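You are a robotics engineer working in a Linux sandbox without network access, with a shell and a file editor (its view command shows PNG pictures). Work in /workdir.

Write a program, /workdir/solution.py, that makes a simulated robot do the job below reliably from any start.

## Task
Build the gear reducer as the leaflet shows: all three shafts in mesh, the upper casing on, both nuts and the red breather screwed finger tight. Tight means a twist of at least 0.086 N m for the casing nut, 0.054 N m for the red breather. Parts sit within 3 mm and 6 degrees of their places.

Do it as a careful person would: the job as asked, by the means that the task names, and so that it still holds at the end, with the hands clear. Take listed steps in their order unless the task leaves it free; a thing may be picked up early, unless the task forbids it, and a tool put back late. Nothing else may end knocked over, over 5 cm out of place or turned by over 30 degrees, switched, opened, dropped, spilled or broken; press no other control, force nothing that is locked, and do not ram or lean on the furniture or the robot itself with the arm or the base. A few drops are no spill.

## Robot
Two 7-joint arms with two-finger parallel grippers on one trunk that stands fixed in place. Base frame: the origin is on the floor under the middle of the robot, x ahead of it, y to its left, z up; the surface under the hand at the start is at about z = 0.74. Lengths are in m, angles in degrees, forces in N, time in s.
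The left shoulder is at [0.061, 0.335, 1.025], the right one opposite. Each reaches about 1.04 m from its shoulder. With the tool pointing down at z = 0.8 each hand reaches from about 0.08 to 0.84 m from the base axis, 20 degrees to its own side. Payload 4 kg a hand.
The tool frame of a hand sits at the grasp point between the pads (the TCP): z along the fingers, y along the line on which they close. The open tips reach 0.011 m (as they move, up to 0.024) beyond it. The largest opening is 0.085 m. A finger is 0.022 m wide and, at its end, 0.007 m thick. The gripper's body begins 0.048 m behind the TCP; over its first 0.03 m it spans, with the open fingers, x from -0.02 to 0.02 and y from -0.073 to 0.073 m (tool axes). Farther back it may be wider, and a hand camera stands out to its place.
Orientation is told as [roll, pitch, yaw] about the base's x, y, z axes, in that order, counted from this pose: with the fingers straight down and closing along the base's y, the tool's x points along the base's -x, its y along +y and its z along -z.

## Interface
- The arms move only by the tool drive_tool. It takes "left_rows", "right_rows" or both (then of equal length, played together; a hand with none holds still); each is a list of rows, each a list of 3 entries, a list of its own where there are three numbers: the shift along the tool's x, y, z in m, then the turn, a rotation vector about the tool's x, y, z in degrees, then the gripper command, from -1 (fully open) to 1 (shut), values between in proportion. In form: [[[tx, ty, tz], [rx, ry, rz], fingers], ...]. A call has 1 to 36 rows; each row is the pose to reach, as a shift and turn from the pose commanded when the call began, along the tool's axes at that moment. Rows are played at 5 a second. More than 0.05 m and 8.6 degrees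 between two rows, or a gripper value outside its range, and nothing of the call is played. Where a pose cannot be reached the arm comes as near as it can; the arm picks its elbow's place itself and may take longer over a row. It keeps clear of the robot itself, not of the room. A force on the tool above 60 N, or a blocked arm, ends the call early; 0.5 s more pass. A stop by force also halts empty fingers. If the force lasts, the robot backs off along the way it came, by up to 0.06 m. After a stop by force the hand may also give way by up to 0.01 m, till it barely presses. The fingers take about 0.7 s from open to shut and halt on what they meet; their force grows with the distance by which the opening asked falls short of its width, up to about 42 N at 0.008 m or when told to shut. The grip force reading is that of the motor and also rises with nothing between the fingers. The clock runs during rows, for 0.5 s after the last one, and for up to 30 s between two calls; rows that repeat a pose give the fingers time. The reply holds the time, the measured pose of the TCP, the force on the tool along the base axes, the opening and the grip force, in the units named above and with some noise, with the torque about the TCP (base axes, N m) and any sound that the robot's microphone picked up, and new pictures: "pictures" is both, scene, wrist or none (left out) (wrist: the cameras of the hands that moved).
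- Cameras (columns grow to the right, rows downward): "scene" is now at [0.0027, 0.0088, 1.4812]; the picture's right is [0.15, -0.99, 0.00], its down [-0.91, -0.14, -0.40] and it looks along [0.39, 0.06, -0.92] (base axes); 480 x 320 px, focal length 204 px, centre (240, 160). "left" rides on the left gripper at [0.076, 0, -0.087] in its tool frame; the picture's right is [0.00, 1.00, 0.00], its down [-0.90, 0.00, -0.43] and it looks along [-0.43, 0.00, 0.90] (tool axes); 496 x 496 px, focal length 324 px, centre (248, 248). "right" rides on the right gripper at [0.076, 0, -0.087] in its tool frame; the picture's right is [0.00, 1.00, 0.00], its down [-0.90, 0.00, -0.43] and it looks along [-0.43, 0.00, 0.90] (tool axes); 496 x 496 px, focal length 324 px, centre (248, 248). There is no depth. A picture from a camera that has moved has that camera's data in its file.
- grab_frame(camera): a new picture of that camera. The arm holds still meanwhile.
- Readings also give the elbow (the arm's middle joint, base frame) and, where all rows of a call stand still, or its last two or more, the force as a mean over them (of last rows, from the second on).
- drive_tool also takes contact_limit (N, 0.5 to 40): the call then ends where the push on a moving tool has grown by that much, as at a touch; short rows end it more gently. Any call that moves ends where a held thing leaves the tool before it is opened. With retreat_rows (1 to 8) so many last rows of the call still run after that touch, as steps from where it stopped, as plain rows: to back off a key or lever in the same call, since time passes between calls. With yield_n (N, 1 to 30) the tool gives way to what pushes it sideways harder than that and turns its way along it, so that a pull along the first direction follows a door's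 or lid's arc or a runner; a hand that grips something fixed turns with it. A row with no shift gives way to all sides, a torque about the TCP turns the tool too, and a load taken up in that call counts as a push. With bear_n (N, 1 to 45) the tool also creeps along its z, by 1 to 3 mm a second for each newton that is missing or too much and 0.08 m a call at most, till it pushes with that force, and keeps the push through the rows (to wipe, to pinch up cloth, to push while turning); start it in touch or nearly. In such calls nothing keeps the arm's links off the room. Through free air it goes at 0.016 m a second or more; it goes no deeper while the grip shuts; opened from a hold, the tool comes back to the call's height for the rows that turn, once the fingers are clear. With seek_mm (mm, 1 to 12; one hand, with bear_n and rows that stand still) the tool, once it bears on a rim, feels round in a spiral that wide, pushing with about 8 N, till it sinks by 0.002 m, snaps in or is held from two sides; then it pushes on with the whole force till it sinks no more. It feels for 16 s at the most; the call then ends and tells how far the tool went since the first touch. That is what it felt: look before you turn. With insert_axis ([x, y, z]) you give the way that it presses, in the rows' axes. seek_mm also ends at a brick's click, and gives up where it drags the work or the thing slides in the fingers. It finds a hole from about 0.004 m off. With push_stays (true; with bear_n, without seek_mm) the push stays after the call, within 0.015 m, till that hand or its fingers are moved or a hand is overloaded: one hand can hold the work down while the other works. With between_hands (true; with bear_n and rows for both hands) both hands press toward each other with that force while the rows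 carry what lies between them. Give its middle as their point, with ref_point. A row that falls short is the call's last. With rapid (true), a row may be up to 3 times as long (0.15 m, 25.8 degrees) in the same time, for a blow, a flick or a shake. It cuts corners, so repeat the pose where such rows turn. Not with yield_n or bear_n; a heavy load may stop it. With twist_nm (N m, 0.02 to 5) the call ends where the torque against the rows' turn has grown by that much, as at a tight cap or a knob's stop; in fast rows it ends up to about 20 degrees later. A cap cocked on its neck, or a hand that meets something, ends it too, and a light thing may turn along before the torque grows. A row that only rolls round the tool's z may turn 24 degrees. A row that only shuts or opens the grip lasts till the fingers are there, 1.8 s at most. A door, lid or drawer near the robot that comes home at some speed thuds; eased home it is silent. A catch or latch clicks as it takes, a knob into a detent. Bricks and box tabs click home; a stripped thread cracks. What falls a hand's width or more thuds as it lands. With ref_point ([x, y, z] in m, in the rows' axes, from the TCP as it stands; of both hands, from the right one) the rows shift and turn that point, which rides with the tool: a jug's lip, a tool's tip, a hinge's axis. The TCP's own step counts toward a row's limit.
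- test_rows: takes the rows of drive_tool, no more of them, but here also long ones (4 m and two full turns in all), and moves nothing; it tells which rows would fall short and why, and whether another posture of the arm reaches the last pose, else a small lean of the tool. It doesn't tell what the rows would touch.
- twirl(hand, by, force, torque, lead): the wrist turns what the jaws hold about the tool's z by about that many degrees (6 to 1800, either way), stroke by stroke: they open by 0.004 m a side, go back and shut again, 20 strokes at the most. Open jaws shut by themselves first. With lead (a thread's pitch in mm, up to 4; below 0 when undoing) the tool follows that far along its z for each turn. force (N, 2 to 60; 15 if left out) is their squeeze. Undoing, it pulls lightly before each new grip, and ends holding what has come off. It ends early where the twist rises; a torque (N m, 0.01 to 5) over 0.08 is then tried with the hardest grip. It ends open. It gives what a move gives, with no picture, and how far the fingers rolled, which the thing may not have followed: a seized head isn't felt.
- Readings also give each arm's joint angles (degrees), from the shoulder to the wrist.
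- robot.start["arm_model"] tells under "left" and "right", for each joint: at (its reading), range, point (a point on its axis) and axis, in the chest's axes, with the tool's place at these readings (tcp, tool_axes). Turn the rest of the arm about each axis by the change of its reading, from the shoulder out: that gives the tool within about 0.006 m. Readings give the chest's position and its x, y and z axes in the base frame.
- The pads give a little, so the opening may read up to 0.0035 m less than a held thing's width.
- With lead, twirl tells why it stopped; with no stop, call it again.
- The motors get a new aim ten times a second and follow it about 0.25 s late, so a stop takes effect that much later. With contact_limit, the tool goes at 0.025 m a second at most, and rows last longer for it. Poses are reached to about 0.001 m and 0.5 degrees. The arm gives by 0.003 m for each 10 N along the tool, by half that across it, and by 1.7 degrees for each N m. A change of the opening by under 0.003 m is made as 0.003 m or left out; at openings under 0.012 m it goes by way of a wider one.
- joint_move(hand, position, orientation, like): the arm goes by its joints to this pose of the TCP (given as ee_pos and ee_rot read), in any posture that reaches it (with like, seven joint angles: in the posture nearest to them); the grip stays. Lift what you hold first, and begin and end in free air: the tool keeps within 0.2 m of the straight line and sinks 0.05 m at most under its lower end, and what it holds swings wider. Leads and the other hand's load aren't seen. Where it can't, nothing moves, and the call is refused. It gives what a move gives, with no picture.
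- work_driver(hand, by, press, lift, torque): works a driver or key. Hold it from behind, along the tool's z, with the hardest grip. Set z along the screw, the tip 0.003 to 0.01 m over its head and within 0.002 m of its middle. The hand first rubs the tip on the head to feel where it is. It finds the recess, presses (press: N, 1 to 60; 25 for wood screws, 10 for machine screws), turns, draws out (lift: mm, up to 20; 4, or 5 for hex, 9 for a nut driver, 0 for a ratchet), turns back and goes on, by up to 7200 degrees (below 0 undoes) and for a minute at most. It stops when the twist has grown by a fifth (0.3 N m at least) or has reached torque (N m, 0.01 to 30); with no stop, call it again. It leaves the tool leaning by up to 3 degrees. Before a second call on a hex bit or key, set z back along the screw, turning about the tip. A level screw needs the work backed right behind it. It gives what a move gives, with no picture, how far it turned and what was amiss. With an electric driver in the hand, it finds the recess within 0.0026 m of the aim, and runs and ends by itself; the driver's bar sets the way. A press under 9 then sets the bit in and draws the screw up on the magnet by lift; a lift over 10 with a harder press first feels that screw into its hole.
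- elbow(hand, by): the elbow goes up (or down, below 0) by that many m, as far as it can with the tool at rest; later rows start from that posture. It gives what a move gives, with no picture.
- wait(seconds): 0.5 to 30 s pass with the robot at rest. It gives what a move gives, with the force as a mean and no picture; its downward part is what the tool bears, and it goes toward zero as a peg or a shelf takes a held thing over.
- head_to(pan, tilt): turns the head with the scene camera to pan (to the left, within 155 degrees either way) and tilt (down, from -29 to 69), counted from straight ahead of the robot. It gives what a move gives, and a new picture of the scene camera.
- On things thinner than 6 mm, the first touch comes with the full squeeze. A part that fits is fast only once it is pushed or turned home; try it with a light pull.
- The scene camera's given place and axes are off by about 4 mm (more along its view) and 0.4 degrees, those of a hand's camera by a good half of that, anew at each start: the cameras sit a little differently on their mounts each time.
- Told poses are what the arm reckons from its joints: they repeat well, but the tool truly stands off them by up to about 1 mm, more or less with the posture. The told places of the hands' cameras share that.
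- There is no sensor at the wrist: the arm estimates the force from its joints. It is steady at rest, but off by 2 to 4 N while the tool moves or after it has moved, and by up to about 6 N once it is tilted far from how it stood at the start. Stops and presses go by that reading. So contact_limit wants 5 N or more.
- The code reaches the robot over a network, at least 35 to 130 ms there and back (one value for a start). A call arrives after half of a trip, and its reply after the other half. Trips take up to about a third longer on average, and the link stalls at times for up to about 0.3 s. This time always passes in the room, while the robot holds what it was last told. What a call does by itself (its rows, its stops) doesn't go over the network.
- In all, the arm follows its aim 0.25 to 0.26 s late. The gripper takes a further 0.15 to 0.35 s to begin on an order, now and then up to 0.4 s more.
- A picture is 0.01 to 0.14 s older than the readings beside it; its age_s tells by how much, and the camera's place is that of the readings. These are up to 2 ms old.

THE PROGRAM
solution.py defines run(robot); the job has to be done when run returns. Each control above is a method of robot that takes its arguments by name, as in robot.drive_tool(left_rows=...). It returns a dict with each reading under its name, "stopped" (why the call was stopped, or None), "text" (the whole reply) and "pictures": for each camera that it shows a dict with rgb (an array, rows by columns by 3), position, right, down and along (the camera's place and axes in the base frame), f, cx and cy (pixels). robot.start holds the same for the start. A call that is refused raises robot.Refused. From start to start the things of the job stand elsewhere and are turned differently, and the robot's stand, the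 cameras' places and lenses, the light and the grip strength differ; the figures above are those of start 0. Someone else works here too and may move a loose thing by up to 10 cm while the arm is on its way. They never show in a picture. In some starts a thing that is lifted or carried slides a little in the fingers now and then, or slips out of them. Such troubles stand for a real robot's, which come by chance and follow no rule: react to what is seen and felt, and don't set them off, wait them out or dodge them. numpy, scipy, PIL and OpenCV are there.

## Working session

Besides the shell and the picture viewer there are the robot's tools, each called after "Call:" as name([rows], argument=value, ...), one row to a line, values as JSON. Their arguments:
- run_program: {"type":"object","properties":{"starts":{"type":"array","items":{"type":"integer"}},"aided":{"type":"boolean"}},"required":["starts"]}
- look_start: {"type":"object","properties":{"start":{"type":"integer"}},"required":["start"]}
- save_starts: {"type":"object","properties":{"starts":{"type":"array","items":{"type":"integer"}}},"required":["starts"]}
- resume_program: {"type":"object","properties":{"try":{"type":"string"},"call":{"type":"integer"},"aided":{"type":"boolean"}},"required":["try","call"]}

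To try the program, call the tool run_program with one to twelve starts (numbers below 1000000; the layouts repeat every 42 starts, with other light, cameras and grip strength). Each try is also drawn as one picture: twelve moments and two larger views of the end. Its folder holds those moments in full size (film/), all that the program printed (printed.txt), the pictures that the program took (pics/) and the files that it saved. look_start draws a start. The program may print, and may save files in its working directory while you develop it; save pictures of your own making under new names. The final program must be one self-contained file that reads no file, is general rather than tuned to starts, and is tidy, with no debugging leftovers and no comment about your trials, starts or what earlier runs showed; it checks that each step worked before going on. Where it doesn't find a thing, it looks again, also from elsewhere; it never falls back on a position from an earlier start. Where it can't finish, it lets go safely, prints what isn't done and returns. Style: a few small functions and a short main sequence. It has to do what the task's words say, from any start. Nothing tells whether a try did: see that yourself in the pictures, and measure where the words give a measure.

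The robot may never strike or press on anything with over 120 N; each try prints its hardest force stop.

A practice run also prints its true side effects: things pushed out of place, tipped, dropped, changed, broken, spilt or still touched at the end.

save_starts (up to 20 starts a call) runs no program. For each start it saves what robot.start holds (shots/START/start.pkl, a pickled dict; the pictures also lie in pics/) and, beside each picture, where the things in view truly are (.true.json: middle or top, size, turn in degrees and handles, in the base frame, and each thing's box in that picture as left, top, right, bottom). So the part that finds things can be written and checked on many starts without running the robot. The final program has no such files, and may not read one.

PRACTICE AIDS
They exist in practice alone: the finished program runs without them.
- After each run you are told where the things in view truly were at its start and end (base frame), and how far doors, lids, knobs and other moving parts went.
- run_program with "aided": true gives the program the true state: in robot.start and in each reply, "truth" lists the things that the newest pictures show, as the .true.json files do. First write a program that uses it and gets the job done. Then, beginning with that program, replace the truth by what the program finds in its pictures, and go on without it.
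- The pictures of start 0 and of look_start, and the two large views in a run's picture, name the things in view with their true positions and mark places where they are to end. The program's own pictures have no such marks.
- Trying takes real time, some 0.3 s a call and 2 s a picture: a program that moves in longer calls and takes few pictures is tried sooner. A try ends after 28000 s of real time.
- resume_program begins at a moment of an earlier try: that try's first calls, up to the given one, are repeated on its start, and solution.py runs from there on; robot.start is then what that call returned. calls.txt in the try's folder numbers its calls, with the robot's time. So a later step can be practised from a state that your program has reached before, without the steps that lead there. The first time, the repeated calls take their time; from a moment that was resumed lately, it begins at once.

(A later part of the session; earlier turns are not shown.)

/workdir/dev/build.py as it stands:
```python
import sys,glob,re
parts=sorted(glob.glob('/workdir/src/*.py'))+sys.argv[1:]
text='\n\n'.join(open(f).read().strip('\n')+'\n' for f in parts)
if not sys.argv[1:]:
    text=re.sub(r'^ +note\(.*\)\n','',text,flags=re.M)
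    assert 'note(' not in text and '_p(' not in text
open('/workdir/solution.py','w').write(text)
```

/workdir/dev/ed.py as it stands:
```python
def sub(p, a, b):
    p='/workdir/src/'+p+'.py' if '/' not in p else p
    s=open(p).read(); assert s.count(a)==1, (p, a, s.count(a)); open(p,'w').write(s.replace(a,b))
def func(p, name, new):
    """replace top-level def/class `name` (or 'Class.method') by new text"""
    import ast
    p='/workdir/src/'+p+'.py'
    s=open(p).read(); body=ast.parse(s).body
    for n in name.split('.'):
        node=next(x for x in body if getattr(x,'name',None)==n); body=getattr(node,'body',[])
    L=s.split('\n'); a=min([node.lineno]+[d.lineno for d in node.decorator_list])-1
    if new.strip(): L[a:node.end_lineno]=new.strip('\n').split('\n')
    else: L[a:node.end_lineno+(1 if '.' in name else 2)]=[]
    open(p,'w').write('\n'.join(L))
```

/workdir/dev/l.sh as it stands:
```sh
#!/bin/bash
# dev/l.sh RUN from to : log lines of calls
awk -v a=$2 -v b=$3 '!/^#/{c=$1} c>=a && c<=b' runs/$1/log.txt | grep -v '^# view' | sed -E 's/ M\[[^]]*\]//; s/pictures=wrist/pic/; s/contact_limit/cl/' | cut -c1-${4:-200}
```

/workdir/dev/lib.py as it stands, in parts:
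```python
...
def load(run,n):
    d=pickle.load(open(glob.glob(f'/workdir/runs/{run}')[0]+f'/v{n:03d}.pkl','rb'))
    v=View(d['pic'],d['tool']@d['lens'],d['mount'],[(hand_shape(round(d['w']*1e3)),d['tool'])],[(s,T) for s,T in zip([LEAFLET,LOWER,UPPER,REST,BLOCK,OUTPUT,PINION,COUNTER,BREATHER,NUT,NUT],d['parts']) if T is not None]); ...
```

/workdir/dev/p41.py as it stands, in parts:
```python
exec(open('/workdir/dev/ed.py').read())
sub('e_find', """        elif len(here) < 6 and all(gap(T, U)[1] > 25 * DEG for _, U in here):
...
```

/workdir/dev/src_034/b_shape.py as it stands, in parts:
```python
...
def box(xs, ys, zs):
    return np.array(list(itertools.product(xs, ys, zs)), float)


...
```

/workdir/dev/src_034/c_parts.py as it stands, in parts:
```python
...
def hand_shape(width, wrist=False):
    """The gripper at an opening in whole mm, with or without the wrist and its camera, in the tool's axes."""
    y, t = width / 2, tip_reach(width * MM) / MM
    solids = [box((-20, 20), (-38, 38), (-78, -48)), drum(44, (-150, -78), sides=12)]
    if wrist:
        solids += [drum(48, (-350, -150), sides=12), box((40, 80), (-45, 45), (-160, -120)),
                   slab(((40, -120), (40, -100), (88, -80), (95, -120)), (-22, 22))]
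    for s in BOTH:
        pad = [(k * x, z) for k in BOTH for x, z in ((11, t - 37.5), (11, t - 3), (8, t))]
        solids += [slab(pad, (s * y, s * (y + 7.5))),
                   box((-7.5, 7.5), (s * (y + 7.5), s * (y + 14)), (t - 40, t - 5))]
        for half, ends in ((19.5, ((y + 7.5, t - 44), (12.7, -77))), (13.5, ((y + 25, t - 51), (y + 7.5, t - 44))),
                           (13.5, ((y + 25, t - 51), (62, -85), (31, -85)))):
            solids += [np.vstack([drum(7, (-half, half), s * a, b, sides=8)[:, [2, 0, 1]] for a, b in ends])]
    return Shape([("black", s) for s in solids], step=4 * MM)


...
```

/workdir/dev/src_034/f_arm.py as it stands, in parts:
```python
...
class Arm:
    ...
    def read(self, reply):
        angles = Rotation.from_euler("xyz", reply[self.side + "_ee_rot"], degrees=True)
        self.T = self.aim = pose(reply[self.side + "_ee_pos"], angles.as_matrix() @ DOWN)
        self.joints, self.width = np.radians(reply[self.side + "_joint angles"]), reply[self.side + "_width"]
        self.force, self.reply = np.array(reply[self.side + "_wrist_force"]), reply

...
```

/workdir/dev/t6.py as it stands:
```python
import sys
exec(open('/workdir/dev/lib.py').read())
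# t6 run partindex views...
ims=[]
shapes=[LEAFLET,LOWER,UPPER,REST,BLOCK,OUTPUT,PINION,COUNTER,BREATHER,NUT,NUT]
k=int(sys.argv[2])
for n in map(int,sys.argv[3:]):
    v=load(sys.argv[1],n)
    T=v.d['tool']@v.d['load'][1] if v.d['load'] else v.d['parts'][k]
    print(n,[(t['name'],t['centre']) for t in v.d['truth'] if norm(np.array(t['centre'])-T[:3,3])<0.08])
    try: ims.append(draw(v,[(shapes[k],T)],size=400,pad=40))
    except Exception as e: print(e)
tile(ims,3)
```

View /workdir/dev/m.png

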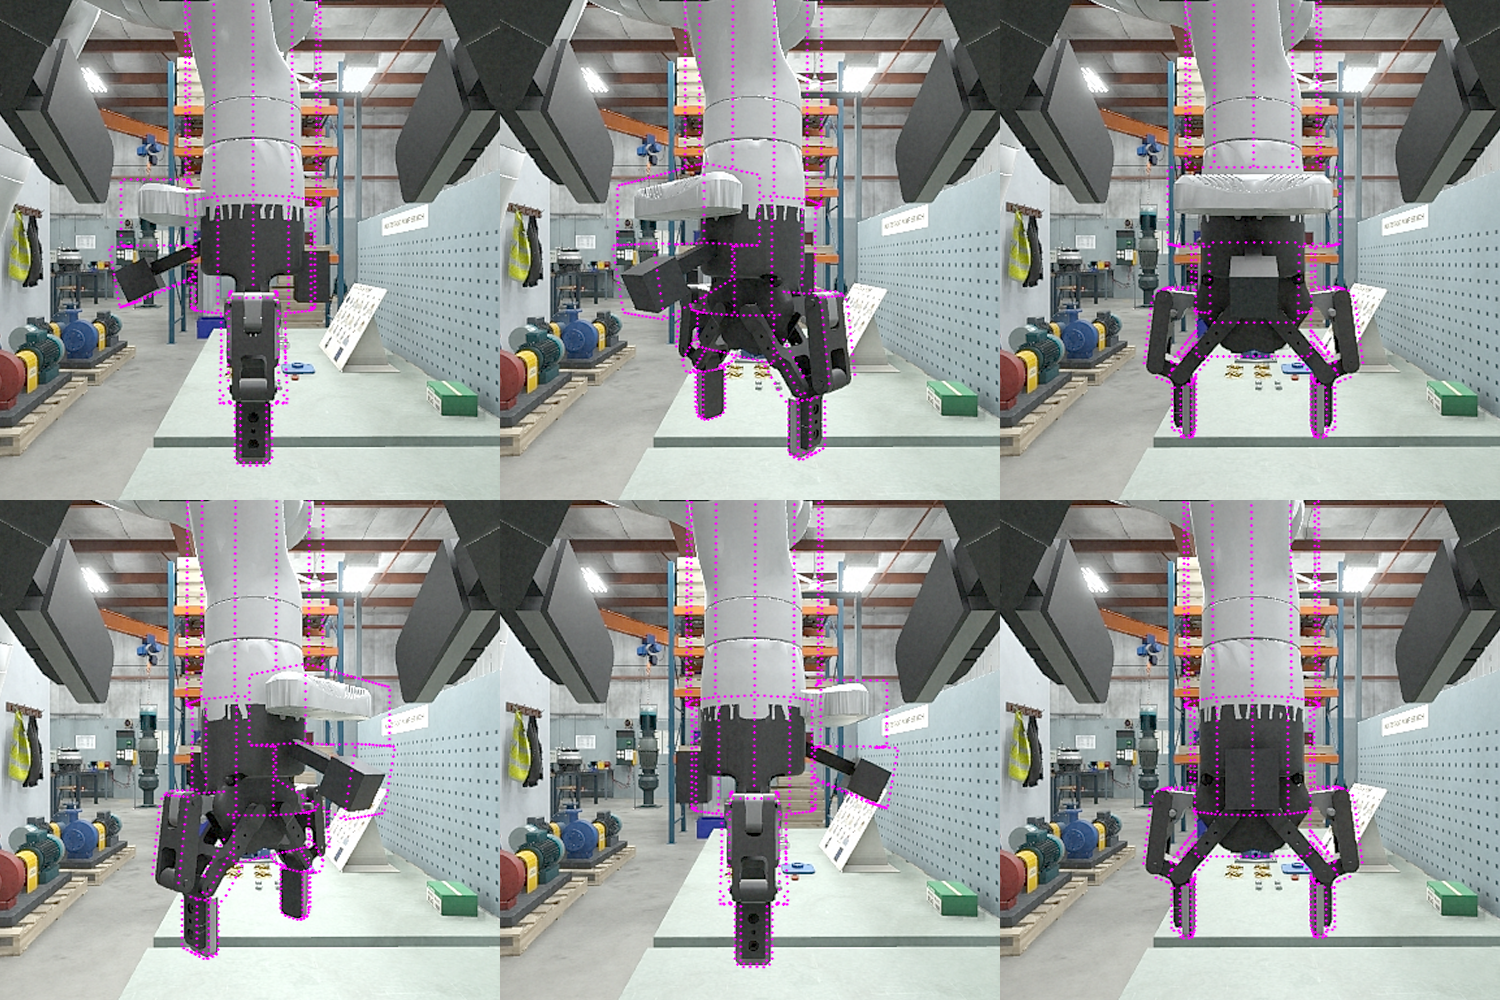

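```bash
cd /workdir && python3 - <<'E'
exec(open('/workdir/dev/ed.py').read())
sub('c_parts','''box((40, 80), (-45, 45), (-160, -120)),
''','''box((40, 80), (-45, 45), (-160, -120)),
                   box((-58, -30), (-20, 20), (-122, -78)),
''')
E
python3 dev/build.py dev/hooks.py; for r in "690 707" "785 798" "893 905" "1005 1016" "1088 1099" "1208 1220"; do dev/l.sh 036_start112 $r 210 | grep -v "^# test"; echo; done
```

```text
690 1503.8 r D 1 pic p[445.3 -427.3 833.8] r[-0.2 35.2 -89.9] F[-1.1 -0.8 0.1] w85.2 g0.2 q[-36.0 42.0 -1.0 100.0 -31.0 64.0 146.0]   
692 1506.0 r D 7 p[444.8 -379.2 846.4] r[-0.2 4.9 -90.2] F[-1.7 0.0 0.0] w85.2 g0.1 q[-4.0 27.0 10.0 114.0 -14.0 41.0 113.0]   
693 1506.8 r D 1 pic p[444.7 -379.2 846.2] r[-0.2 4.9 -90.2] F[-1.8 0.1 0.3] w85.2 g0.0 q[-4.0 28.0 10.0 114.0 -14.0 41.0 113.0]   
# settle red breather v[174, 175] [445.4, -380.6, 751.5] z[-0.0, -0.0, 1.0] x[0.047, -0.999, -0.0] moved [-0.1, -0.1, 0.0] s[0.76, 0.47]
# plan red breather right grip [445.4, -380.6, 778.3] z[0.0, 0.0, -1.0] x[-0.459, -0.889, 0.0] to [479.9, -71.7, 875.4] z[0.0, -0.0, -1.0] x[1.0, -0.0, 0.0]
695 1513.3 r D 21 p[445.5 -380.1 828.7] r[-0.6 -1.1 116.4] F[-1.6 1.9 1.5] w85.2 g0.0 q[28.0 38.0 53.0 116.0 -43.0 48.0 -13.0]   
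696 1515.7 r D 9 p[445.3 -380.7 823.2] r[0.2 -0.1 62.6] F[-0.2 0.2 0.3] w85.2 g0.2 q[35.0 45.0 66.0 117.0 -52.0 55.0 -58.0]   
697 1517.9 r elbow hand=right by=0.2 p[445.3 -380.7 823.0] r[0.1 -0.1 62.7] F[-2.0 1.4 1.3] w85.2 g0.1 q[12.0 31.0 28.0 116.0 -23.0 38.0 -87.0]   
698 1518.7 r D 1 pic p[445.5 -380.7 823.0] r[0.2 -0.1 62.7] F[-1.1 0.8 1.5] w85.2 g0.0 q[12.0 32.0 28.0 116.0 -23.0 38.0 -86.0]   
# reach_for BREATHER v[176] [445.8, -379.9, 752.0] z[0.003, -0.006, 1.0] x[0.036, -0.999, -0.006] moved [0.3, 0.7, 0.5] [0.3, 0.2, -0.7] s[0.68]
699 1520.7 r D 3 p[445.5 -380.7 822.9] r[0.2 -0.1 62.7] F[-1.0 0.8 1.4] w31.3 g0.1 q[12.0 32.0 28.0 116.0 -23.0 38.0 -86.0]   
700 1521.8 r D 2 p[446.0 -380.3 798.2] r[0.2 -0.1 62.2] F[-1.3 -1.0 0.9] w30.8 g0.0 q[10.0 34.0 26.0 117.0 -26.0 34.0 -85.0]   
701 1523.8 r D 7 cl=10 p[446.0 -379.5 778.8] r[0.2 -0.1 62.2] F[-1.4 0.2 -0.2] w30.8 g0.0 q[9.0 37.0 24.0 118.0 -28.0 31.0 -83.0]   
702 1525.4 r D 3 p[446.1 -379.5 778.9] r[0.2 -0.1 62.2] F[-1.7 0.4 0.2] w19.6 g19.7 q[9.0 37.0 24.0 118.0 -28.0 31.0 -83.0]   
703 1526.8 r D 4 p[446.4 -379.8 793.0] r[0.2 -0.1 62.2] F[-0.9 -0.4 0.3] w19.6 g19.6 q[10.0 35.0 25.0 117.0 -27.0 33.0 -84.0]   
704 1527.7 r D 1 pic p[446.1 -379.8 792.7] r[0.2 -0.1 62.2] F[-0.9 -0.3 0.3] w19.6 g20.0 q[10.0 35.0 25.0 117.0 -27.0 33.0 -84.0]   
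# check_load BREATHER v[177] [446.0, -379.8, 765.8] z[-0.006, -0.015, 1.0] x[0.033, -0.999, -0.015] moved [0.3, 0.4, 0.0] [0.5, -0.5, -0.2] s[0.58]
706 1534.7 r D 29 p[605.8 -210.7 787.4] r[-0.1 0.2 156.7] F[-0.2 0.5 0.8] w0.0 g15.8 q[13.0 49.0 2.0 81.0 -2.0 50.0 -34.0] STOP stopped in row 21 (right hand): the held thing left the tool; the commanded pose i
# carry FAILED the right arm: stopped in row 21 (right hand): the held thing left the tool
# MISHAP the right arm: stopped in row 21 (right hand): the held thing left the tool
# ENDED 12 call 706 cpu 12
# STEP 13 red breather
707 1535.8 r wait seconds=0.5 p[605.8 -210.7 787.3] r[-0.1 0.2 156.7] F[-0.8 0.2 0.4] w0.0 g15.7 q[13.0 49.0 2.0 81.0 -2.0 50.0 -34.0]   

785 1664.9 r D 1 pic p[636.1 -230.6 852.7] r[-0.2 5.1 -89.9] F[-1.9 -2.0 0.9] w84.8 g0.1 q[13.0 47.0 12.0 72.0 -16.0 62.0 93.0]   
# settle red breather v[198, 199] [635.6, -231.9, 758.9] z[-0.0, 0.0, -1.0] x[-0.518, 0.855, 0.0] moved [-0.1, 0.0, 0.0] s[0.64, 0.61]
# plan red breather none
# plan red breather right grip [636.0, -249.1, 765.1] z[-0.015, 0.707, -0.707] x[0.015, -0.707, -0.707] to [483.7, -286.4, 766.1] z[-0.377, 0.654, -0.656] x[-0.328, 0.568, 0.755]
787 1678.9 r D 25 p[636.3 -273.6 851.7] r[-19.4 -35.1 122.9] F[-2.0 -1.5 1.3] w84.8 g0.0 q[-0.0 56.0 27.0 72.0 -59.0 83.0 -21.0]   
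788 1680.9 r D 7 p[636.9 -281.1 797.5] r[0.0 -44.9 91.2] F[-1.4 -1.4 0.3] w84.8 g0.1 q[-3.0 64.0 28.0 71.0 -66.0 85.0 -39.0]   
789 1681.7 r D 1 pic p[636.9 -281.1 797.7] r[0.0 -44.8 91.2] F[-1.5 -1.3 0.4] w84.8 g0.0 q[-3.0 64.0 28.0 71.0 -66.0 85.0 -39.0]   
# reach_for BREATHER v[200] [635.9, -231.8, 759.2] z[-0.003, -0.0, -1.0] x[-0.517, 0.856, 0.001] moved [0.2, 0.1, 0.3] [-0.0, 0.1, -0.1] s[0.66]
790 1683.8 r D 3 p[636.9 -281.1 797.4] r[-0.1 -44.8 91.2] F[-1.1 0.7 -0.2] w30.8 g0.0 q[-3.0 64.0 28.0 71.0 -66.0 85.0 -39.0]   
791 1684.8 r D 2 p[636.2 -262.9 778.7] r[-0.1 -44.8 91.2] F[-1.4 0.9 0.6] w30.8 g0.0 q[-2.0 65.0 27.0 72.0 -67.0 82.0 -38.0]   
792 1686.8 r D 7 cl=10 p[636.5 -248.9 765.4] r[-0.1 -44.8 91.2] F[-2.8 -1.6 -0.8] w30.8 g0.1 q[-1.0 66.0 26.0 73.0 -68.0 81.0 -38.0]   
793 1688.6 r D 3 p[636.4 -249.1 765.3] r[-0.1 -44.8 91.2] F[-2.8 -1.6 -0.6] w18.9 g19.5 q[-1.0 66.0 26.0 73.0 -68.0 81.0 -38.0]   
794 1689.8 r D 3 p[636.3 -249.1 779.3] r[0.0 -44.9 91.2] F[-2.4 -1.9 -0.2] w18.9 g20.3 q[-1.0 64.0 26.0 73.0 -67.0 81.0 -39.0]   
795 1690.7 r D 1 pic p[636.3 -249.1 779.4] r[-0.1 -44.8 91.2] F[-2.5 -1.9 -0.2] w18.9 g19.2 q[-0.0 64.0 26.0 73.0 -67.0 81.0 -39.0]   
# check_load BREATHER v[201] [636.0, -231.6, 773.5] z[-0.0, -0.004, -1.0] x[-0.518, 0.856, -0.003] moved [0.2, 0.2, 0.2] [-0.2, -0.1, 0.0] s[0.6]
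797 1693.0 r D 28 p[612.5 -264.0 781.2] r[-22.6 -39.8 128.2] F[-1.5 0.7 0.2] w0.0 g16.5 q[-3.0 63.0 24.0 74.0 -62.0 82.0 -11.0] STOP stopped in row 6 (right hand): the held thing left the tool; the commanded po
# carry FAILED the right arm: stopped in row 6 (right hand): the held thing left the tool
# relay FAILED the right arm: stopped in row 6 (right hand): the held thing left the tool
# MISHAP the right arm: stopped in row 6 (right hand): the held thing left the tool
# ENDED 13 call 797 cpu 30
# STEP 14 red breather
798 1694.2 r wait seconds=0.5 p[612.7 -263.9 781.2] r[-22.4 -39.8 128.0] F[-0.8 1.0 -0.7] w0.0 g16.0 q[-3.0 63.0 24.0 74.0 -63.0 82.0 -11.0]   

893 1855.0 r D 24 p[509.5 -262.5 849.3] r[23.5 1.9 113.1] F[-1.4 1.9 1.9] w85.2 g0.0 q[27.0 50.0 28.0 77.0 -12.0 80.0 -67.0]   
894 1858.8 r D 15 p[525.2 -253.9 805.0] r[-0.1 37.0 30.4] F[-1.1 1.6 1.7] w85.2 g0.1 q[33.0 70.0 48.0 58.0 -25.0 99.0 -143.0]   
895 1861.0 r elbow hand=right by=0.2 p[525.6 -253.9 805.2] r[-0.2 36.9 30.5] F[-0.6 1.3 3.3] w85.2 g0.0 q[19.0 64.0 9.0 57.0 3.0 95.0 -162.0]   
896 1861.8 r D 1 pic p[525.5 -253.9 805.0] r[-0.1 37.0 30.5] F[-0.6 1.5 3.2] w85.2 g0.1 q[19.0 64.0 9.0 57.0 3.0 95.0 -162.0]   
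# reach_for BREATHER v[228] [481.0, -280.5, 749.3] z[0.859, 0.507, 0.065] x[0.055, 0.034, -0.998] moved [0.4, -0.2, -0.1] [-0.1, 0.3, 0.2] s[0.66]
897 1863.9 r D 3 p[525.5 -253.9 805.0] r[-0.1 37.0 30.5] F[-0.6 1.5 3.2] w30.8 g0.1 q[19.0 64.0 9.0 57.0 3.0 95.0 -162.0]   
898 1864.9 r D 2 p[512.8 -261.8 784.4] r[0.2 37.4 30.7] F[-1.4 3.0 2.4] w30.8 g0.1 q[19.0 64.0 9.0 61.0 3.0 91.0 -162.0]   
899 1866.9 r D 7 cl=10 p[503.2 -267.7 768.7] r[0.2 37.4 30.7] F[-1.5 2.3 2.4] w30.8 g0.0 q[19.0 64.0 9.0 64.0 3.0 88.0 -162.0]   
900 1868.8 r D 3 p[503.2 -267.7 768.7] r[0.2 37.4 30.7] F[-1.8 2.1 2.1] w19.6 g19.8 q[19.0 64.0 9.0 64.0 3.0 88.0 -162.0]   
901 1870.0 r D 3 p[502.8 -267.4 783.0] r[0.2 37.4 30.7] F[0.1 1.4 2.8] w19.6 g19.6 q[18.0 63.0 8.0 64.0 4.0 89.0 -163.0]   
902 1870.8 r D 1 pic p[502.8 -267.5 782.8] r[0.2 37.4 30.7] F[0.0 1.3 2.7] w19.6 g20.0 q[18.0 63.0 8.0 64.0 4.0 89.0 -163.0]   
# check_load BREATHER v[229] [480.8, -280.6, 763.4] z[0.855, 0.517, 0.041] x[0.031, 0.028, -0.999] moved [0.2, -0.3, -0.0] [-0.4, 1.3, 0.6] s[0.67]
904 1873.9 r D 28 p[507.3 -276.1 782.7] r[22.3 32.4 73.9] F[-1.3 1.7 2.9] w0.0 g16.5 q[16.0 63.0 1.0 64.0 12.0 89.0 -132.0] STOP stopped in row 8 (right hand): the held thing left the tool; the commanded pose i
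# carry FAILED the right arm: stopped in row 8 (right hand): the held thing left the tool
# MISHAP the right arm: stopped in row 8 (right hand): the held thing left the tool
# ENDED 14 call 904 cpu 32
# STEP 15 red breather
905 1875.0 r wait seconds=0.5 p[507.3 -276.0 782.9] r[22.2 32.3 73.8] F[-1.2 2.0 3.1] w0.0 g16.5 q[16.0 63.0 1.0 64.0 12.0 89.0 -132.0]   

1005 2051.4 r D 21 p[445.0 -380.3 830.0] r[-0.7 -1.6 114.3] F[-1.5 -0.8 1.3] w85.2 g0.0 q[-16.0 30.0 -10.0 114.0 5.0 37.0 -62.0]   
1006 2054.3 r D 11 p[445.1 -380.9 822.5] r[0.2 -0.1 44.3] F[-1.0 -0.1 0.9] w84.8 g0.1 q[0.0 30.0 11.0 116.0 -10.0 35.0 -118.0]   
1007 2055.1 r D 1 pic p[445.1 -380.9 822.6] r[0.1 -0.1 44.3] F[-1.0 -0.2 1.0] w84.8 g0.1 q[0.0 30.0 11.0 116.0 -10.0 35.0 -118.0]   
# reach_for BREATHER v[257] [445.6, -380.1, 752.1] z[-0.005, -0.001, 1.0] x[-0.266, -0.964, -0.002] moved [0.6, 0.7, 0.5] [0.1, -0.3, 0.3] s[0.66]
1008 2057.1 r D 3 p[445.2 -380.9 822.6] r[0.1 -0.1 44.3] F[-1.0 -0.1 0.9] w31.3 g0.1 q[0.0 30.0 11.0 116.0 -10.0 35.0 -118.0]   
1009 2058.2 r D 2 p[444.9 -380.0 798.9] r[0.0 -0.3 44.8] F[-1.9 1.6 1.0] w31.3 g0.0 q[-1.0 33.0 10.0 117.0 -11.0 31.0 -117.0]   
1010 2060.2 r D 7 cl=10 p[445.3 -380.2 779.1] r[0.0 -0.3 44.8] F[-1.2 1.2 1.2] w31.3 g0.1 q[-1.0 35.0 9.0 118.0 -12.0 28.0 -116.0]   
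1011 2061.8 r D 3 p[445.4 -380.2 779.3] r[0.0 -0.3 44.8] F[-1.1 1.1 1.3] w19.6 g20.1 q[-1.0 35.0 9.0 118.0 -12.0 28.0 -116.0]   
1012 2063.2 r D 4 p[445.5 -380.1 793.5] r[0.0 -0.3 44.8] F[-2.2 0.6 -0.3] w19.6 g19.8 q[-1.0 34.0 10.0 117.0 -12.0 30.0 -116.0]   
1013 2064.1 r D 1 pic p[445.4 -380.1 793.3] r[0.0 -0.3 44.8] F[-2.1 0.6 -0.1] w19.6 g20.1 q[-1.0 34.0 10.0 117.0 -12.0 30.0 -116.0]   
# check_load BREATHER v[258] [445.7, -379.9, 766.1] z[-0.013, -0.01, 1.0] x[-0.262, -0.965, -0.013] moved [0.2, 0.1, 0.0] [0.5, -0.5, 0.2] s[0.58]
1015 2070.7 r D 29 p[575.1 -283.8 789.1] r[-0.3 0.1 101.5] F[-2.8 -1.2 3.0] w0.0 g15.0 q[2.0 45.0 -4.0 91.0 5.0 44.0 -87.0] STOP stopped in row 15 (right hand): the held thing left the tool; the commanded pose 
# carry FAILED the right arm: stopped in row 15 (right hand): the held thing left the tool
# MISHAP the right arm: stopped in row 15 (right hand): the held thing left the tool
# ENDED 15 call 1015 cpu 30
# STEP 16 red breather
1016 2071.8 r wait seconds=0.5 p[574.9 -284.3 789.0] r[-0.3 0.1 101.3] F[-3.0 -1.2 2.4] w0.0 g15.2 q[2.0 45.0 -4.0 91.0 5.0 44.0 -87.0]   

1088 2189.2 r D 7 p[558.7 -276.1 842.5] r[0.0 4.9 -90.1] F[-2.0 1.2 1.2] w85.2 g0.0 q[-6.0 40.0 -15.0 92.0 6.0 49.0 80.0]   
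1089 2190.1 r D 1 pic p[558.7 -276.2 842.4] r[-0.1 5.0 -90.2] F[-1.9 1.3 1.2] w85.2 g0.1 q[-7.0 40.0 -15.0 92.0 6.0 49.0 80.0]   
# settle red breather v[279, 280] [559.9, -282.1, 748.0] z[0.221, -0.697, 0.682] x[0.771, -0.303, -0.56] moved [0.1, -0.9, -0.0] s[0.35, 0.24]
# settle red breather v[279, 280] [559.9, -283.4, 741.6] z[0.063, -0.188, 0.98] x[-0.054, -0.981, -0.184] moved [0.1, -2.3, -3.2] s[0.51, 0.34]
# plan red breather right grip [560.6, -285.4, 781.9] z[0.0, 0.0, -1.0] x[-0.455, 0.891, 0.0] to [448.8, -378.1, 785.4] z[-0.16, -0.117, -0.98] x[0.694, 0.693, -0.196]
1091 2195.5 r D 8 p[560.4 -285.6 827.0] r[0.3 0.2 -63.1] F[-1.3 -1.0 2.1] w85.2 g0.1 q[-7.0 42.0 -19.0 92.0 17.0 49.0 98.0]   
1092 2196.3 r D 1 pic p[560.4 -285.6 827.1] r[0.3 0.2 -63.1] F[-1.5 -0.9 1.9] w85.2 g0.0 q[-7.0 42.0 -19.0 92.0 17.0 49.0 98.0]   
# reach_for BREATHER v[281] [559.9, -282.7, 747.5] z[0.041, -0.199, 0.979] x[-0.089, -0.977, -0.195] moved [-0.0, 0.7, -0.3] [0.6, -0.8, -2.2] s[0.28]
1093 2198.2 r D 3 p[560.4 -285.6 827.1] r[0.3 0.2 -63.1] F[-1.4 -0.8 2.0] w31.3 g0.2 q[-7.0 42.0 -19.0 92.0 17.0 49.0 98.0]   
1094 2199.2 r D 2 p[560.0 -285.0 801.7] r[0.9 -0.2 -64.9] F[-1.8 0.6 0.2] w31.3 g0.0 q[-6.0 44.0 -18.0 94.0 17.0 44.0 96.0]   
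1095 2201.2 r D 7 cl=10 p[559.9 -284.8 781.2] r[1.0 0.3 -64.9] F[-0.3 -0.1 1.6] w31.3 g0.1 q[-5.0 45.0 -16.0 95.0 16.0 41.0 97.0]   
1096 2202.9 r D 3 p[560.0 -284.8 781.3] r[1.1 0.3 -64.9] F[-0.3 -0.2 1.7] w19.6 g19.9 q[-5.0 45.0 -16.0 95.0 16.0 41.0 97.0]   
1097 2204.1 r D 3 p[560.6 -285.3 796.0] r[1.1 0.3 -64.9] F[-0.6 1.8 1.5] w19.6 g19.7 q[-6.0 44.0 -16.0 94.0 16.0 43.0 97.0]   
1098 2204.9 r D 1 pic p[560.4 -285.2 795.6] r[1.0 0.3 -64.9] F[-0.4 1.8 1.4] w19.6 g19.9 q[-6.0 44.0 -16.0 94.0 16.0 43.0 97.0]   
# check_load BREATHER v[282] [560.3, -282.1, 761.8] z[0.054, -0.201, 0.978] x[-0.078, -0.977, -0.196] moved [0.0, 1.1, 0.0] [0.2, 0.5, 0.8] s[0.25]
# check_load BREATHER v[282] [558.5, -278.1, 770.1] z[0.058, -0.21, 0.976] x[-0.068, -0.976, -0.206] moved [-1.8, 5.0, 8.4] [0.7, 0.6, 1.3] s[0.28]
# check_load BREATHER v[282] [561.1, -283.8, 759.4] z[-0.073, 0.045, 0.996] x[-0.101, -0.994, 0.038] moved [0.7, -0.8, 5.6] [-14.0, -6.6, -1.2] s[0.27]
# check_load BREATHER v[282] [560.9, -284.4, 761.6] z[0.059, -0.288, 0.956] x[-0.129, -0.952, -0.278] moved [0.8, -1.1, -8.2] [5.2, 1.5, -2.0] s[0.24]
# check_load BREATHER v[282] [557.8, -277.4, 771.6] z[-0.018, -0.231, 0.973] x[-0.415, -0.883, -0.217] moved [-2.5, 5.7, 9.8] [1.4, 0.3, 0.3] s[0.3]
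# check_load BREATHER v[282] [557.7, -277.6, 771.2] z[0.112, -0.168, 0.979] x[0.27, -0.943, -0.193] moved [-2.5, 5.5, 9.5] [0.1, 0.3, 1.2] s[0.31]
# MISHAP the red breather has shifted in the fingers
# ENDED 16 call 1098 cpu 26
# STEP 17 red breather
1099 2206.1 r wait seconds=0.5 p[560.4 -285.2 795.7] r[1.0 0.3 -64.9] F[-0.6 1.7 1.4] w19.6 g20.2 q[-6.0 44.0 -16.0 94.0 16.0 43.0 97.0]   

1209 2373.8 r D 22 p[433.3 -377.9 828.9] r[-0.4 -1.2 110.4] F[-0.3 0.9 1.2] w85.2 g0.0 q[-0.0 28.0 11.0 117.0 -11.0 36.0 -50.0]   
1210 2376.2 r D 9 p[431.1 -378.3 823.5] r[0.1 0.0 57.6] F[-1.8 2.6 0.2] w85.2 g0.0 q[11.0 30.0 26.0 119.0 -21.0 36.0 -94.0]   
1211 2377.0 r D 1 pic p[431.2 -378.4 823.6] r[0.1 0.0 57.6] F[-1.7 2.7 0.3] w85.2 g0.0 q[11.0 30.0 26.0 119.0 -21.0 36.0 -93.0]   
# reach_for BREATHER v[312] [432.2, -377.1, 752.2] z[0.0, -0.001, 1.0] x[0.843, -0.538, -0.001] moved [0.8, 0.9, 0.6] [0.1, 0.0, -0.2] s[0.37]
1212 2378.8 r D 3 p[431.2 -378.4 823.6] r[0.1 0.0 57.6] F[-1.8 2.7 0.1] w30.8 g0.1 q[11.0 30.0 26.0 119.0 -21.0 36.0 -93.0]   
1213 2379.9 r D 2 p[431.7 -377.0 799.0] r[0.1 0.0 57.6] F[0.8 1.1 2.2] w30.8 g0.1 q[10.0 33.0 23.0 120.0 -24.0 32.0 -91.0]   
1214 2381.9 r D 7 cl=10 p[432.4 -377.1 778.7] r[0.1 0.0 57.6] F[-2.1 0.7 2.4] w30.8 g0.1 q[8.0 36.0 21.0 120.0 -26.0 29.0 -90.0]   
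1215 2383.5 r D 3 p[432.4 -377.1 778.9] r[0.1 0.0 57.6] F[-2.0 0.9 2.9] w20.4 g19.7 q[8.0 36.0 21.0 120.0 -26.0 29.0 -90.0]   
1216 2384.8 r D 3 p[432.2 -376.6 793.4] r[0.1 0.0 57.6] F[-1.1 2.0 1.6] w20.4 g19.5 q[9.0 34.0 23.0 120.0 -25.0 31.0 -91.0]   
1217 2385.6 r D 1 pic p[432.0 -376.6 793.2] r[0.1 0.0 57.6] F[-1.2 1.9 1.6] w20.4 g19.7 q[9.0 34.0 23.0 120.0 -25.0 31.0 -91.0]   
# check_load BREATHER v[313] [432.3, -375.3, 766.5] z[0.001, 0.006, 1.0] x[0.844, -0.536, 0.002] moved [0.5, 1.2, 0.0] [-0.4, 0.0, 0.1] s[0.28]
# check_load BREATHER v[313] [430.6, -377.9, 770.1] z[0.008, 0.044, 0.999] x[0.841, -0.541, 0.017] moved [-1.2, -1.4, 3.7] [-2.6, 0.4, -0.2] s[0.32]
# check_load BREATHER v[313] [430.8, -377.8, 760.3] z[0.053, 0.048, 0.997] x[0.834, -0.552, -0.018] moved [-1.0, -1.2, 1.8] [-2.9, 3.0, -0.9] s[0.32]
# check_load BREATHER v[313] [434.9, -372.3, 761.3] z[0.097, 0.14, 0.985] x[0.85, -0.527, -0.008] moved [3.0, 4.3, -13.2] [-8.1, 5.6, 0.8] s[0.38]
# check_load BREATHER v[313] [430.9, -377.7, 769.8] z[0.012, 0.049, 0.999] x[0.62, -0.784, 0.031] moved [-0.9, -1.2, 3.3] [-2.8, 0.7, 0.8] s[0.31]
# check_load BREATHER v[313] [430.5, -378.1, 771.9] z[-0.086, -0.058, 0.995] x[0.973, -0.219, 0.071] moved [-1.3, -1.6, 5.5] [3.2, -4.9, 0.0] s[0.28]
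1219 2391.4 r D 28 p[561.2 -263.6 792.7] r[0.0 -0.2 108.7] F[-0.5 0.9 1.9] w0.0 g16.1 q[15.0 44.0 12.0 93.0 -12.0 44.0 -69.0] STOP stopped in row 14 (right hand): the held thing left the tool; the commanded pos
# carry FAILED the right arm: stopped in row 14 (right hand): the held thing left the tool
# MISHAP the right arm: stopped in row 14 (right hand): the held thing left the tool
# ENDED 17 call 1219 cpu 13
# STEP 18 red breather
1220 2392.5 r wait seconds=0.5 p[561.1 -263.6 792.4] r[0.0 -0.2 108.7] F[-0.4 0.8 2.3] w0.0 g16.4 q[15.0 44.0 12.0 93.0 -12.0 44.0 -69.0]   
```

```bash
cd /workdir && python3 - <<'E'
import pickle
for n in (277,280,281,305,311,312):
  d=pickle.load(open(f'/workdir/runs/036_start112/v{n}.pkl','rb'))
  print(n,[t for t in d['truth'] if t['name'] in('red breather','plug block')])
E
dev/l.sh 036_start112 1077 1089 210 | grep "^#"; dev/l.sh 036_start112 1099 1208 210 | grep -E "^# [^t]|STOP|cl=" ; python3 dev/t6.py 036_start112 8 279 280 281 282 305 306 310 311 312 313
```

```text
277 [{'name': 'red breather', 'centre': [0.561, -0.285, 0.754], 'size': [0.022, 0.02, 0.026], 'yaw': 128.0, 'tilt': 134, 'foot_top_z': [0.736, 0.772]}, {'name': 'plug block', 'centre': [0.445, -0.381, 0.746], 'size': [0.05, 0.044, 0.012], 'yaw': -90.0, 'tilt': 0, 'foot_top_z': [0.74, 0.752]}]
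280 [{'name': 'red breather', 'centre': [0.561, -0.285, 0.754], 'size': [0.022, 0.02, 0.026], 'yaw': 128.0, 'tilt': 134, 'foot_top_z': [0.736, 0.772]}, {'name': 'plug block', 'centre': [0.445, -0.381, 0.746], 'size': [0.05, 0.044, 0.012], 'yaw': -90.0, 'tilt': 0, 'foot_top_z': [0.74, 0.752]}]
281 [{'name': 'red breather', 'centre': [0.561, -0.285, 0.754], 'size': [0.022, 0.02, 0.026], 'yaw': 128.0, 'tilt': 134, 'foot_top_z': [0.736, 0.772]}, {'name': 'plug block', 'centre': [0.445, -0.381, 0.746], 'size': [0.05, 0.044, 0.012], 'yaw': -90.0, 'tilt': 0, 'foot_top_z': [0.74, 0.752]}]
305 [{'name': 'red breather', 'centre': [0.562, -0.285, 0.754], 'size': [0.022, 0.02, 0.026], 'yaw': 128.0, 'tilt': 134, 'foot_top_z': [0.736, 0.772]}, {'name': 'plug block', 'centre': [0.445, -0.381, 0.746], 'size': [0.05, 0.044, 0.012], 'yaw': -90.0, 'tilt': 0, 'foot_top_z': [0.74, 0.752]}]
311 [{'name': 'red breather', 'centre': [0.431, -0.378, 0.765], 'size': [0.022, 0.02, 0.026], 'yaw': -12.0, 'tilt': 180, 'foot_top_z': [0.752, 0.778]}, {'name': 'plug block', 'centre': [0.437, -0.38, 0.746], 'size': [0.05, 0.044, 0.012], 'yaw': -93.0, 'tilt': 0, 'foot_top_z': [0.74, 0.752]}]
312 [{'name': 'red breather', 'centre': [0.431, -0.378, 0.765], 'size': [0.022, 0.02, 0.026], 'yaw': -12.0, 'tilt': 180, 'foot_top_z': [0.752, 0.778]}, {'name': 'plug block', 'centre': [0.437, -0.38, 0.746], 'size': [0.05, 0.044, 0.012], 'yaw': -93.0, 'tilt': 0, 'foot_top_z': [0.74, 0.752]}]
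# still shaft rest 0.55
# still plug block 0.77
# still red breather 0.0
# likeness red breather [0.4, 0.0]
# find red breather [558.8, -278.1, 747.5] z[0.204, -0.659, 0.724] x[0.879, -0.201, -0.432] [19.3s]
# settle plug block v[277, 278] [445.0, -380.9, 751.5] z[-0.0, -0.0, 1.0] x[-0.001, -1.0, -0.0] moved [-0.0, -0.6, 0.0] s[0.82, 0.85]
# settle red breather v[279, 280] [559.9, -282.1, 748.0] z[0.221, -0.697, 0.682] x[0.771, -0.303, -0.56] moved [0.1, -0.9, -0.0] s[0.35, 0.24]
# settle red breather v[279, 280] [559.9, -283.4, 741.6] z[0.063, -0.188, 0.98] x[-0.054, -0.981, -0.184] moved [0.1, -2.3, -3.2] s[0.51, 0.34]
# plan red breather right grip [560.6, -285.4, 781.9] z[0.0, 0.0, -1.0] x[-0.455, 0.891, 0.0] to [448.8, -378.1, 785.4] z[-0.16, -0.117, -0.98] x[0.694, 0.693, -0.196]
1100 2208.8 r D 10 cl=7 p[560.8 -284.7 781.2] r[1.1 0.3 -64.9] F[-2.1 0.8 7.8] w19.6 g20.6 q[-5.0 45.0 -16.0 95.0 16.0 41.0 97.0]   
# still shaft rest 0.53
# still plug block 0.65
# still red breather 0.46
# settle plug block v[301, 302] [445.2, -380.7, 751.5] z[0.0, -0.0, 1.0] x[0.001, -1.0, -0.0] moved [0.4, -0.2, -0.0] s[0.83, 0.88]
# settle red breather v[303, 304] [560.5, -282.8, 751.5] z[0.0, -0.0, 1.0] x[0.372, 0.928, 0.0] moved [0.8, -1.5, -0.0] s[0.24, 0.23]
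# settle red breather v[303, 304] [560.6, -283.0, 741.6] z[0.061, -0.183, 0.981] x[0.896, 0.442, 0.027] moved [0.9, -1.7, -2.8] s[0.52, 0.32]
# plan red breather right grip [561.3, -284.9, 781.8] z[0.0, 0.0, -1.0] x[-0.546, -0.838, 0.0] to [449.8, -380.2, 785.4] z[-0.192, -0.024, -0.981] x[-0.702, 0.702, 0.12]
# reach_for BREATHER v[305] [560.6, -284.6, 747.1] z[0.059, -0.186, 0.981] x[0.899, 0.437, 0.029] moved [-0.1, -1.6, -0.7] [0.1, -0.1, -0.4] s[0.35]
1179 2320.5 r D 7 cl=10 p[561.5 -286.7 781.3] r[0.3 -0.1 56.6] F[-0.1 0.2 2.2] w30.8 g0.1 q[18.0 46.0 22.0 94.0 -23.0 45.0 -109.0]   
# check_load BREATHER v[306] [560.4, -285.6, 760.7] z[0.059, -0.192, 0.98] x[0.9, 0.434, 0.031] moved [-0.3, -0.9, -0.0] [0.3, 0.0, -0.1] s[0.3]
# carry  [0.7s]
# check_load BREATHER v[307] [443.6, -379.9, 774.6] z[0.002, 0.009, 1.0] x[0.273, -0.962, 0.008] moved [-0.4, 0.2, 0.1] [-0.1, -0.0, 1.0] s[0.27]
# check_load BREATHER v[307] [446.7, -382.0, 775.6] z[-0.214, 0.226, 0.95] x[0.264, -0.923, 0.279] moved [2.8, -1.9, 1.1] [-12.9, -12.3, 2.4] s[0.37]
# check_load BREATHER v[307] [447.7, -383.2, 773.5] z[-0.264, 0.261, 0.929] x[0.261, -0.907, 0.33] moved [5.3, -2.8, 6.7] [-15.3, -15.2, 3.0] s[0.33]
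# check_load BREATHER v[307] [446.8, -383.7, 769.5] z[0.031, -0.017, 0.999] x[0.267, -0.963, -0.024] moved [1.3, -3.8, -12.9] [1.4, 1.6, 0.6] s[0.24]
# check_load BREATHER v[307] [447.9, -383.1, 777.5] z[-0.304, 0.35, 0.886] x[-0.08, -0.936, 0.342] moved [3.9, -3.0, 3.0] [-17.1, -17.7, 4.0] s[0.36]
# check_load BREATHER v[307] [447.4, -382.2, 775.8] z[-0.248, 0.192, 0.949] x[0.573, -0.761, 0.304] moved [3.4, -2.0, 1.2] [-14.9, -15.4, 2.9] s[0.29]
1188 2340.1 r D 6 cl=10 p[456.3 -386.6 790.9] r[-8.4 25.0 -44.8] F[0.5 1.0 5.5] w15.6 g19.2 q[-38.0 61.0 -49.0 87.0 31.0 75.0 121.0] STOP stopped in row 5 (right hand): the force on the tool changed by as much 
1189 2341.5 r D 5 cl=10 p[456.2 -386.8 791.1] r[-8.4 25.1 -44.8] F[0.1 0.8 4.3] w15.6 g20.1 q[-38.0 61.0 -49.0 87.0 31.0 75.0 121.0] STOP stopped in row 4 (right hand): the force on the tool changed by as much 
# short 8.958953921320289
# check_load BREATHER v[308] [443.1, -378.0, 775.3] z[0.008, 0.008, 1.0] x[0.284, -0.959, 0.006] moved [-2.1, 2.4, 1.5] [-0.6, 0.1, -0.7] s[0.28]
# check_load BREATHER v[308] [441.6, -378.3, 773.2] z[0.037, -0.015, 0.999] x[0.232, -0.973, -0.023] moved [-3.6, 2.1, -0.6] [0.7, 1.8, -3.8] s[0.36]
# check_load BREATHER v[308] [443.3, -378.4, 771.3] z[-0.066, 0.082, 0.994] x[0.297, -0.95, 0.098] moved [1.4, 0.5, 4.6] [-4.8, -4.1, 0.3] s[0.4]
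# check_load BREATHER v[308] [446.4, -378.9, 787.8] z[0.11, -0.1, 0.989] x[0.263, -0.957, -0.126] moved [-2.1, 3.1, 6.8] [5.6, 6.1, -1.5] s[0.16]
# check_load BREATHER v[308] [441.9, -378.6, 769.1] z[0.213, 0.01, 0.977] x[-0.009, -1.0, 0.012] moved [-3.3, 1.9, -4.7] [6.7, 7.0, -0.6] s[0.2]
# check_load BREATHER v[308] [442.4, -378.4, 769.0] z[0.057, -0.238, 0.97] x[0.549, -0.804, -0.23] moved [-2.9, 2.1, -4.8] [5.2, 5.7, -0.8] s[0.21]
1193 2346.9 r D 6 cl=10 p[456.3 -387.8 793.2] r[-8.0 23.4 -44.6] F[-0.4 0.4 2.7] w9.5 g20.2 q[-39.0 59.0 -49.0 88.0 31.0 74.0 120.0] STOP stopped in row 5 (right hand): the force on the tool changed by as much 
1194 2348.3 r D 5 cl=10 p[455.9 -388.0 793.1] r[-8.0 23.4 -44.6] F[0.0 -0.3 1.6] w9.5 g19.6 q[-39.0 59.0 -49.0 88.0 31.0 74.0 120.0] STOP stopped in row 4 (right hand): the force on the tool changed by as much 
# short 9.07791286474413
# check_load BREATHER v[309] [440.8, -378.5, 775.4] z[-0.002, 0.015, 1.0] x[0.217, -0.976, 0.015] moved [-1.0, 1.8, 0.8] [-0.7, 0.2, -0.9] s[0.27]
# check_load BREATHER v[309] [439.5, -378.3, 771.3] z[0.03, 0.009, 1.0] x[0.194, -0.981, 0.003] moved [-2.4, 2.0, -3.3] [-0.4, 2.0, -2.3] s[0.33]
# check_load BREATHER v[309] [440.5, -378.5, 777.7] z[-0.106, 0.115, 0.988] x[0.218, -0.967, 0.136] moved [1.6, 0.4, 10.4] [-6.5, -5.9, -0.5] s[0.34]
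# check_load BREATHER v[309] [446.8, -383.5, 781.6] z[-0.193, 0.144, 0.971] x[0.259, -0.947, 0.192] moved [1.9, -1.9, -0.3] [-8.5, -10.7, 2.6] s[0.16]
# check_load BREATHER v[309] [439.4, -379.4, 772.3] z[0.053, 0.134, 0.99] x[-0.08, -0.987, 0.138] moved [-2.5, 0.9, -2.3] [-0.8, -1.3, 0.1] s[0.51]
# check_load BREATHER v[309] [438.0, -378.5, 765.5] z[0.097, -0.237, 0.967] x[0.501, -0.828, -0.253] moved [-3.9, 1.8, -9.1] [5.9, 8.3, -0.1] s[0.28]
1198 2354.0 r D 6 cl=10 p[449.1 -391.7 791.7] r[0.9 25.7 -41.1] F[-1.0 2.2 3.4] w9.5 g20.2 q[-46.0 60.0 -52.0 92.0 30.0 69.0 126.0] STOP stopped in row 6 (right hand): the force on the tool changed by as much a
1199 2355.5 r D 4 cl=10 p[448.7 -392.0 791.6] r[1.0 26.0 -41.1] F[-0.6 0.9 2.7] w9.5 g19.6 q[-46.0 60.0 -52.0 91.0 29.0 70.0 126.0] STOP stopped in row 4 (right hand): the force on the tool changed by as much a
# short 5.926260532833405
# settle red breather v[310, 311] [431.4, -378.0, 751.5] z[-0.0, -0.0, 1.0] x[0.844, -0.536, 0.0] moved [1.5, -2.3, 0.0] s[0.46, 0.32]
# plan red breather right grip [431.4, -378.0, 778.3] z[0.0, 0.0, -1.0] x[-0.536, -0.844, 0.0] to [479.9, -71.7, 875.4] z[0.0, -0.0, -1.0] x[0.866, 0.5, 0.0]
279 [('red breather', [0.561, -0.285, 0.754])]
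280 [('red breather', [0.561, -0.285, 0.754])]
281 [('red breather', [0.561, -0.285, 0.754])]
282 [('red breather', [0.561, -0.285, 0.768])]
305 [('red breather', [0.562, -0.285, 0.754])]
306 [('red breather', [0.561, -0.285, 0.768])]
310 [('red breather', [0.431, -0.378, 0.765]), ('plug block', [0.437, -0.38, 0.746])]
311 [('red breather', [0.431, -0.378, 0.765]), ('plug block', [0.437, -0.38, 0.746])]
312 [('red breather', [0.431, -0.378, 0.765]), ('plug block', [0.437, -0.38, 0.746])]
313 [('red breather', [0.431, -0.378, 0.779]), ('plug block', [0.437, -0.38, 0.746])]
```

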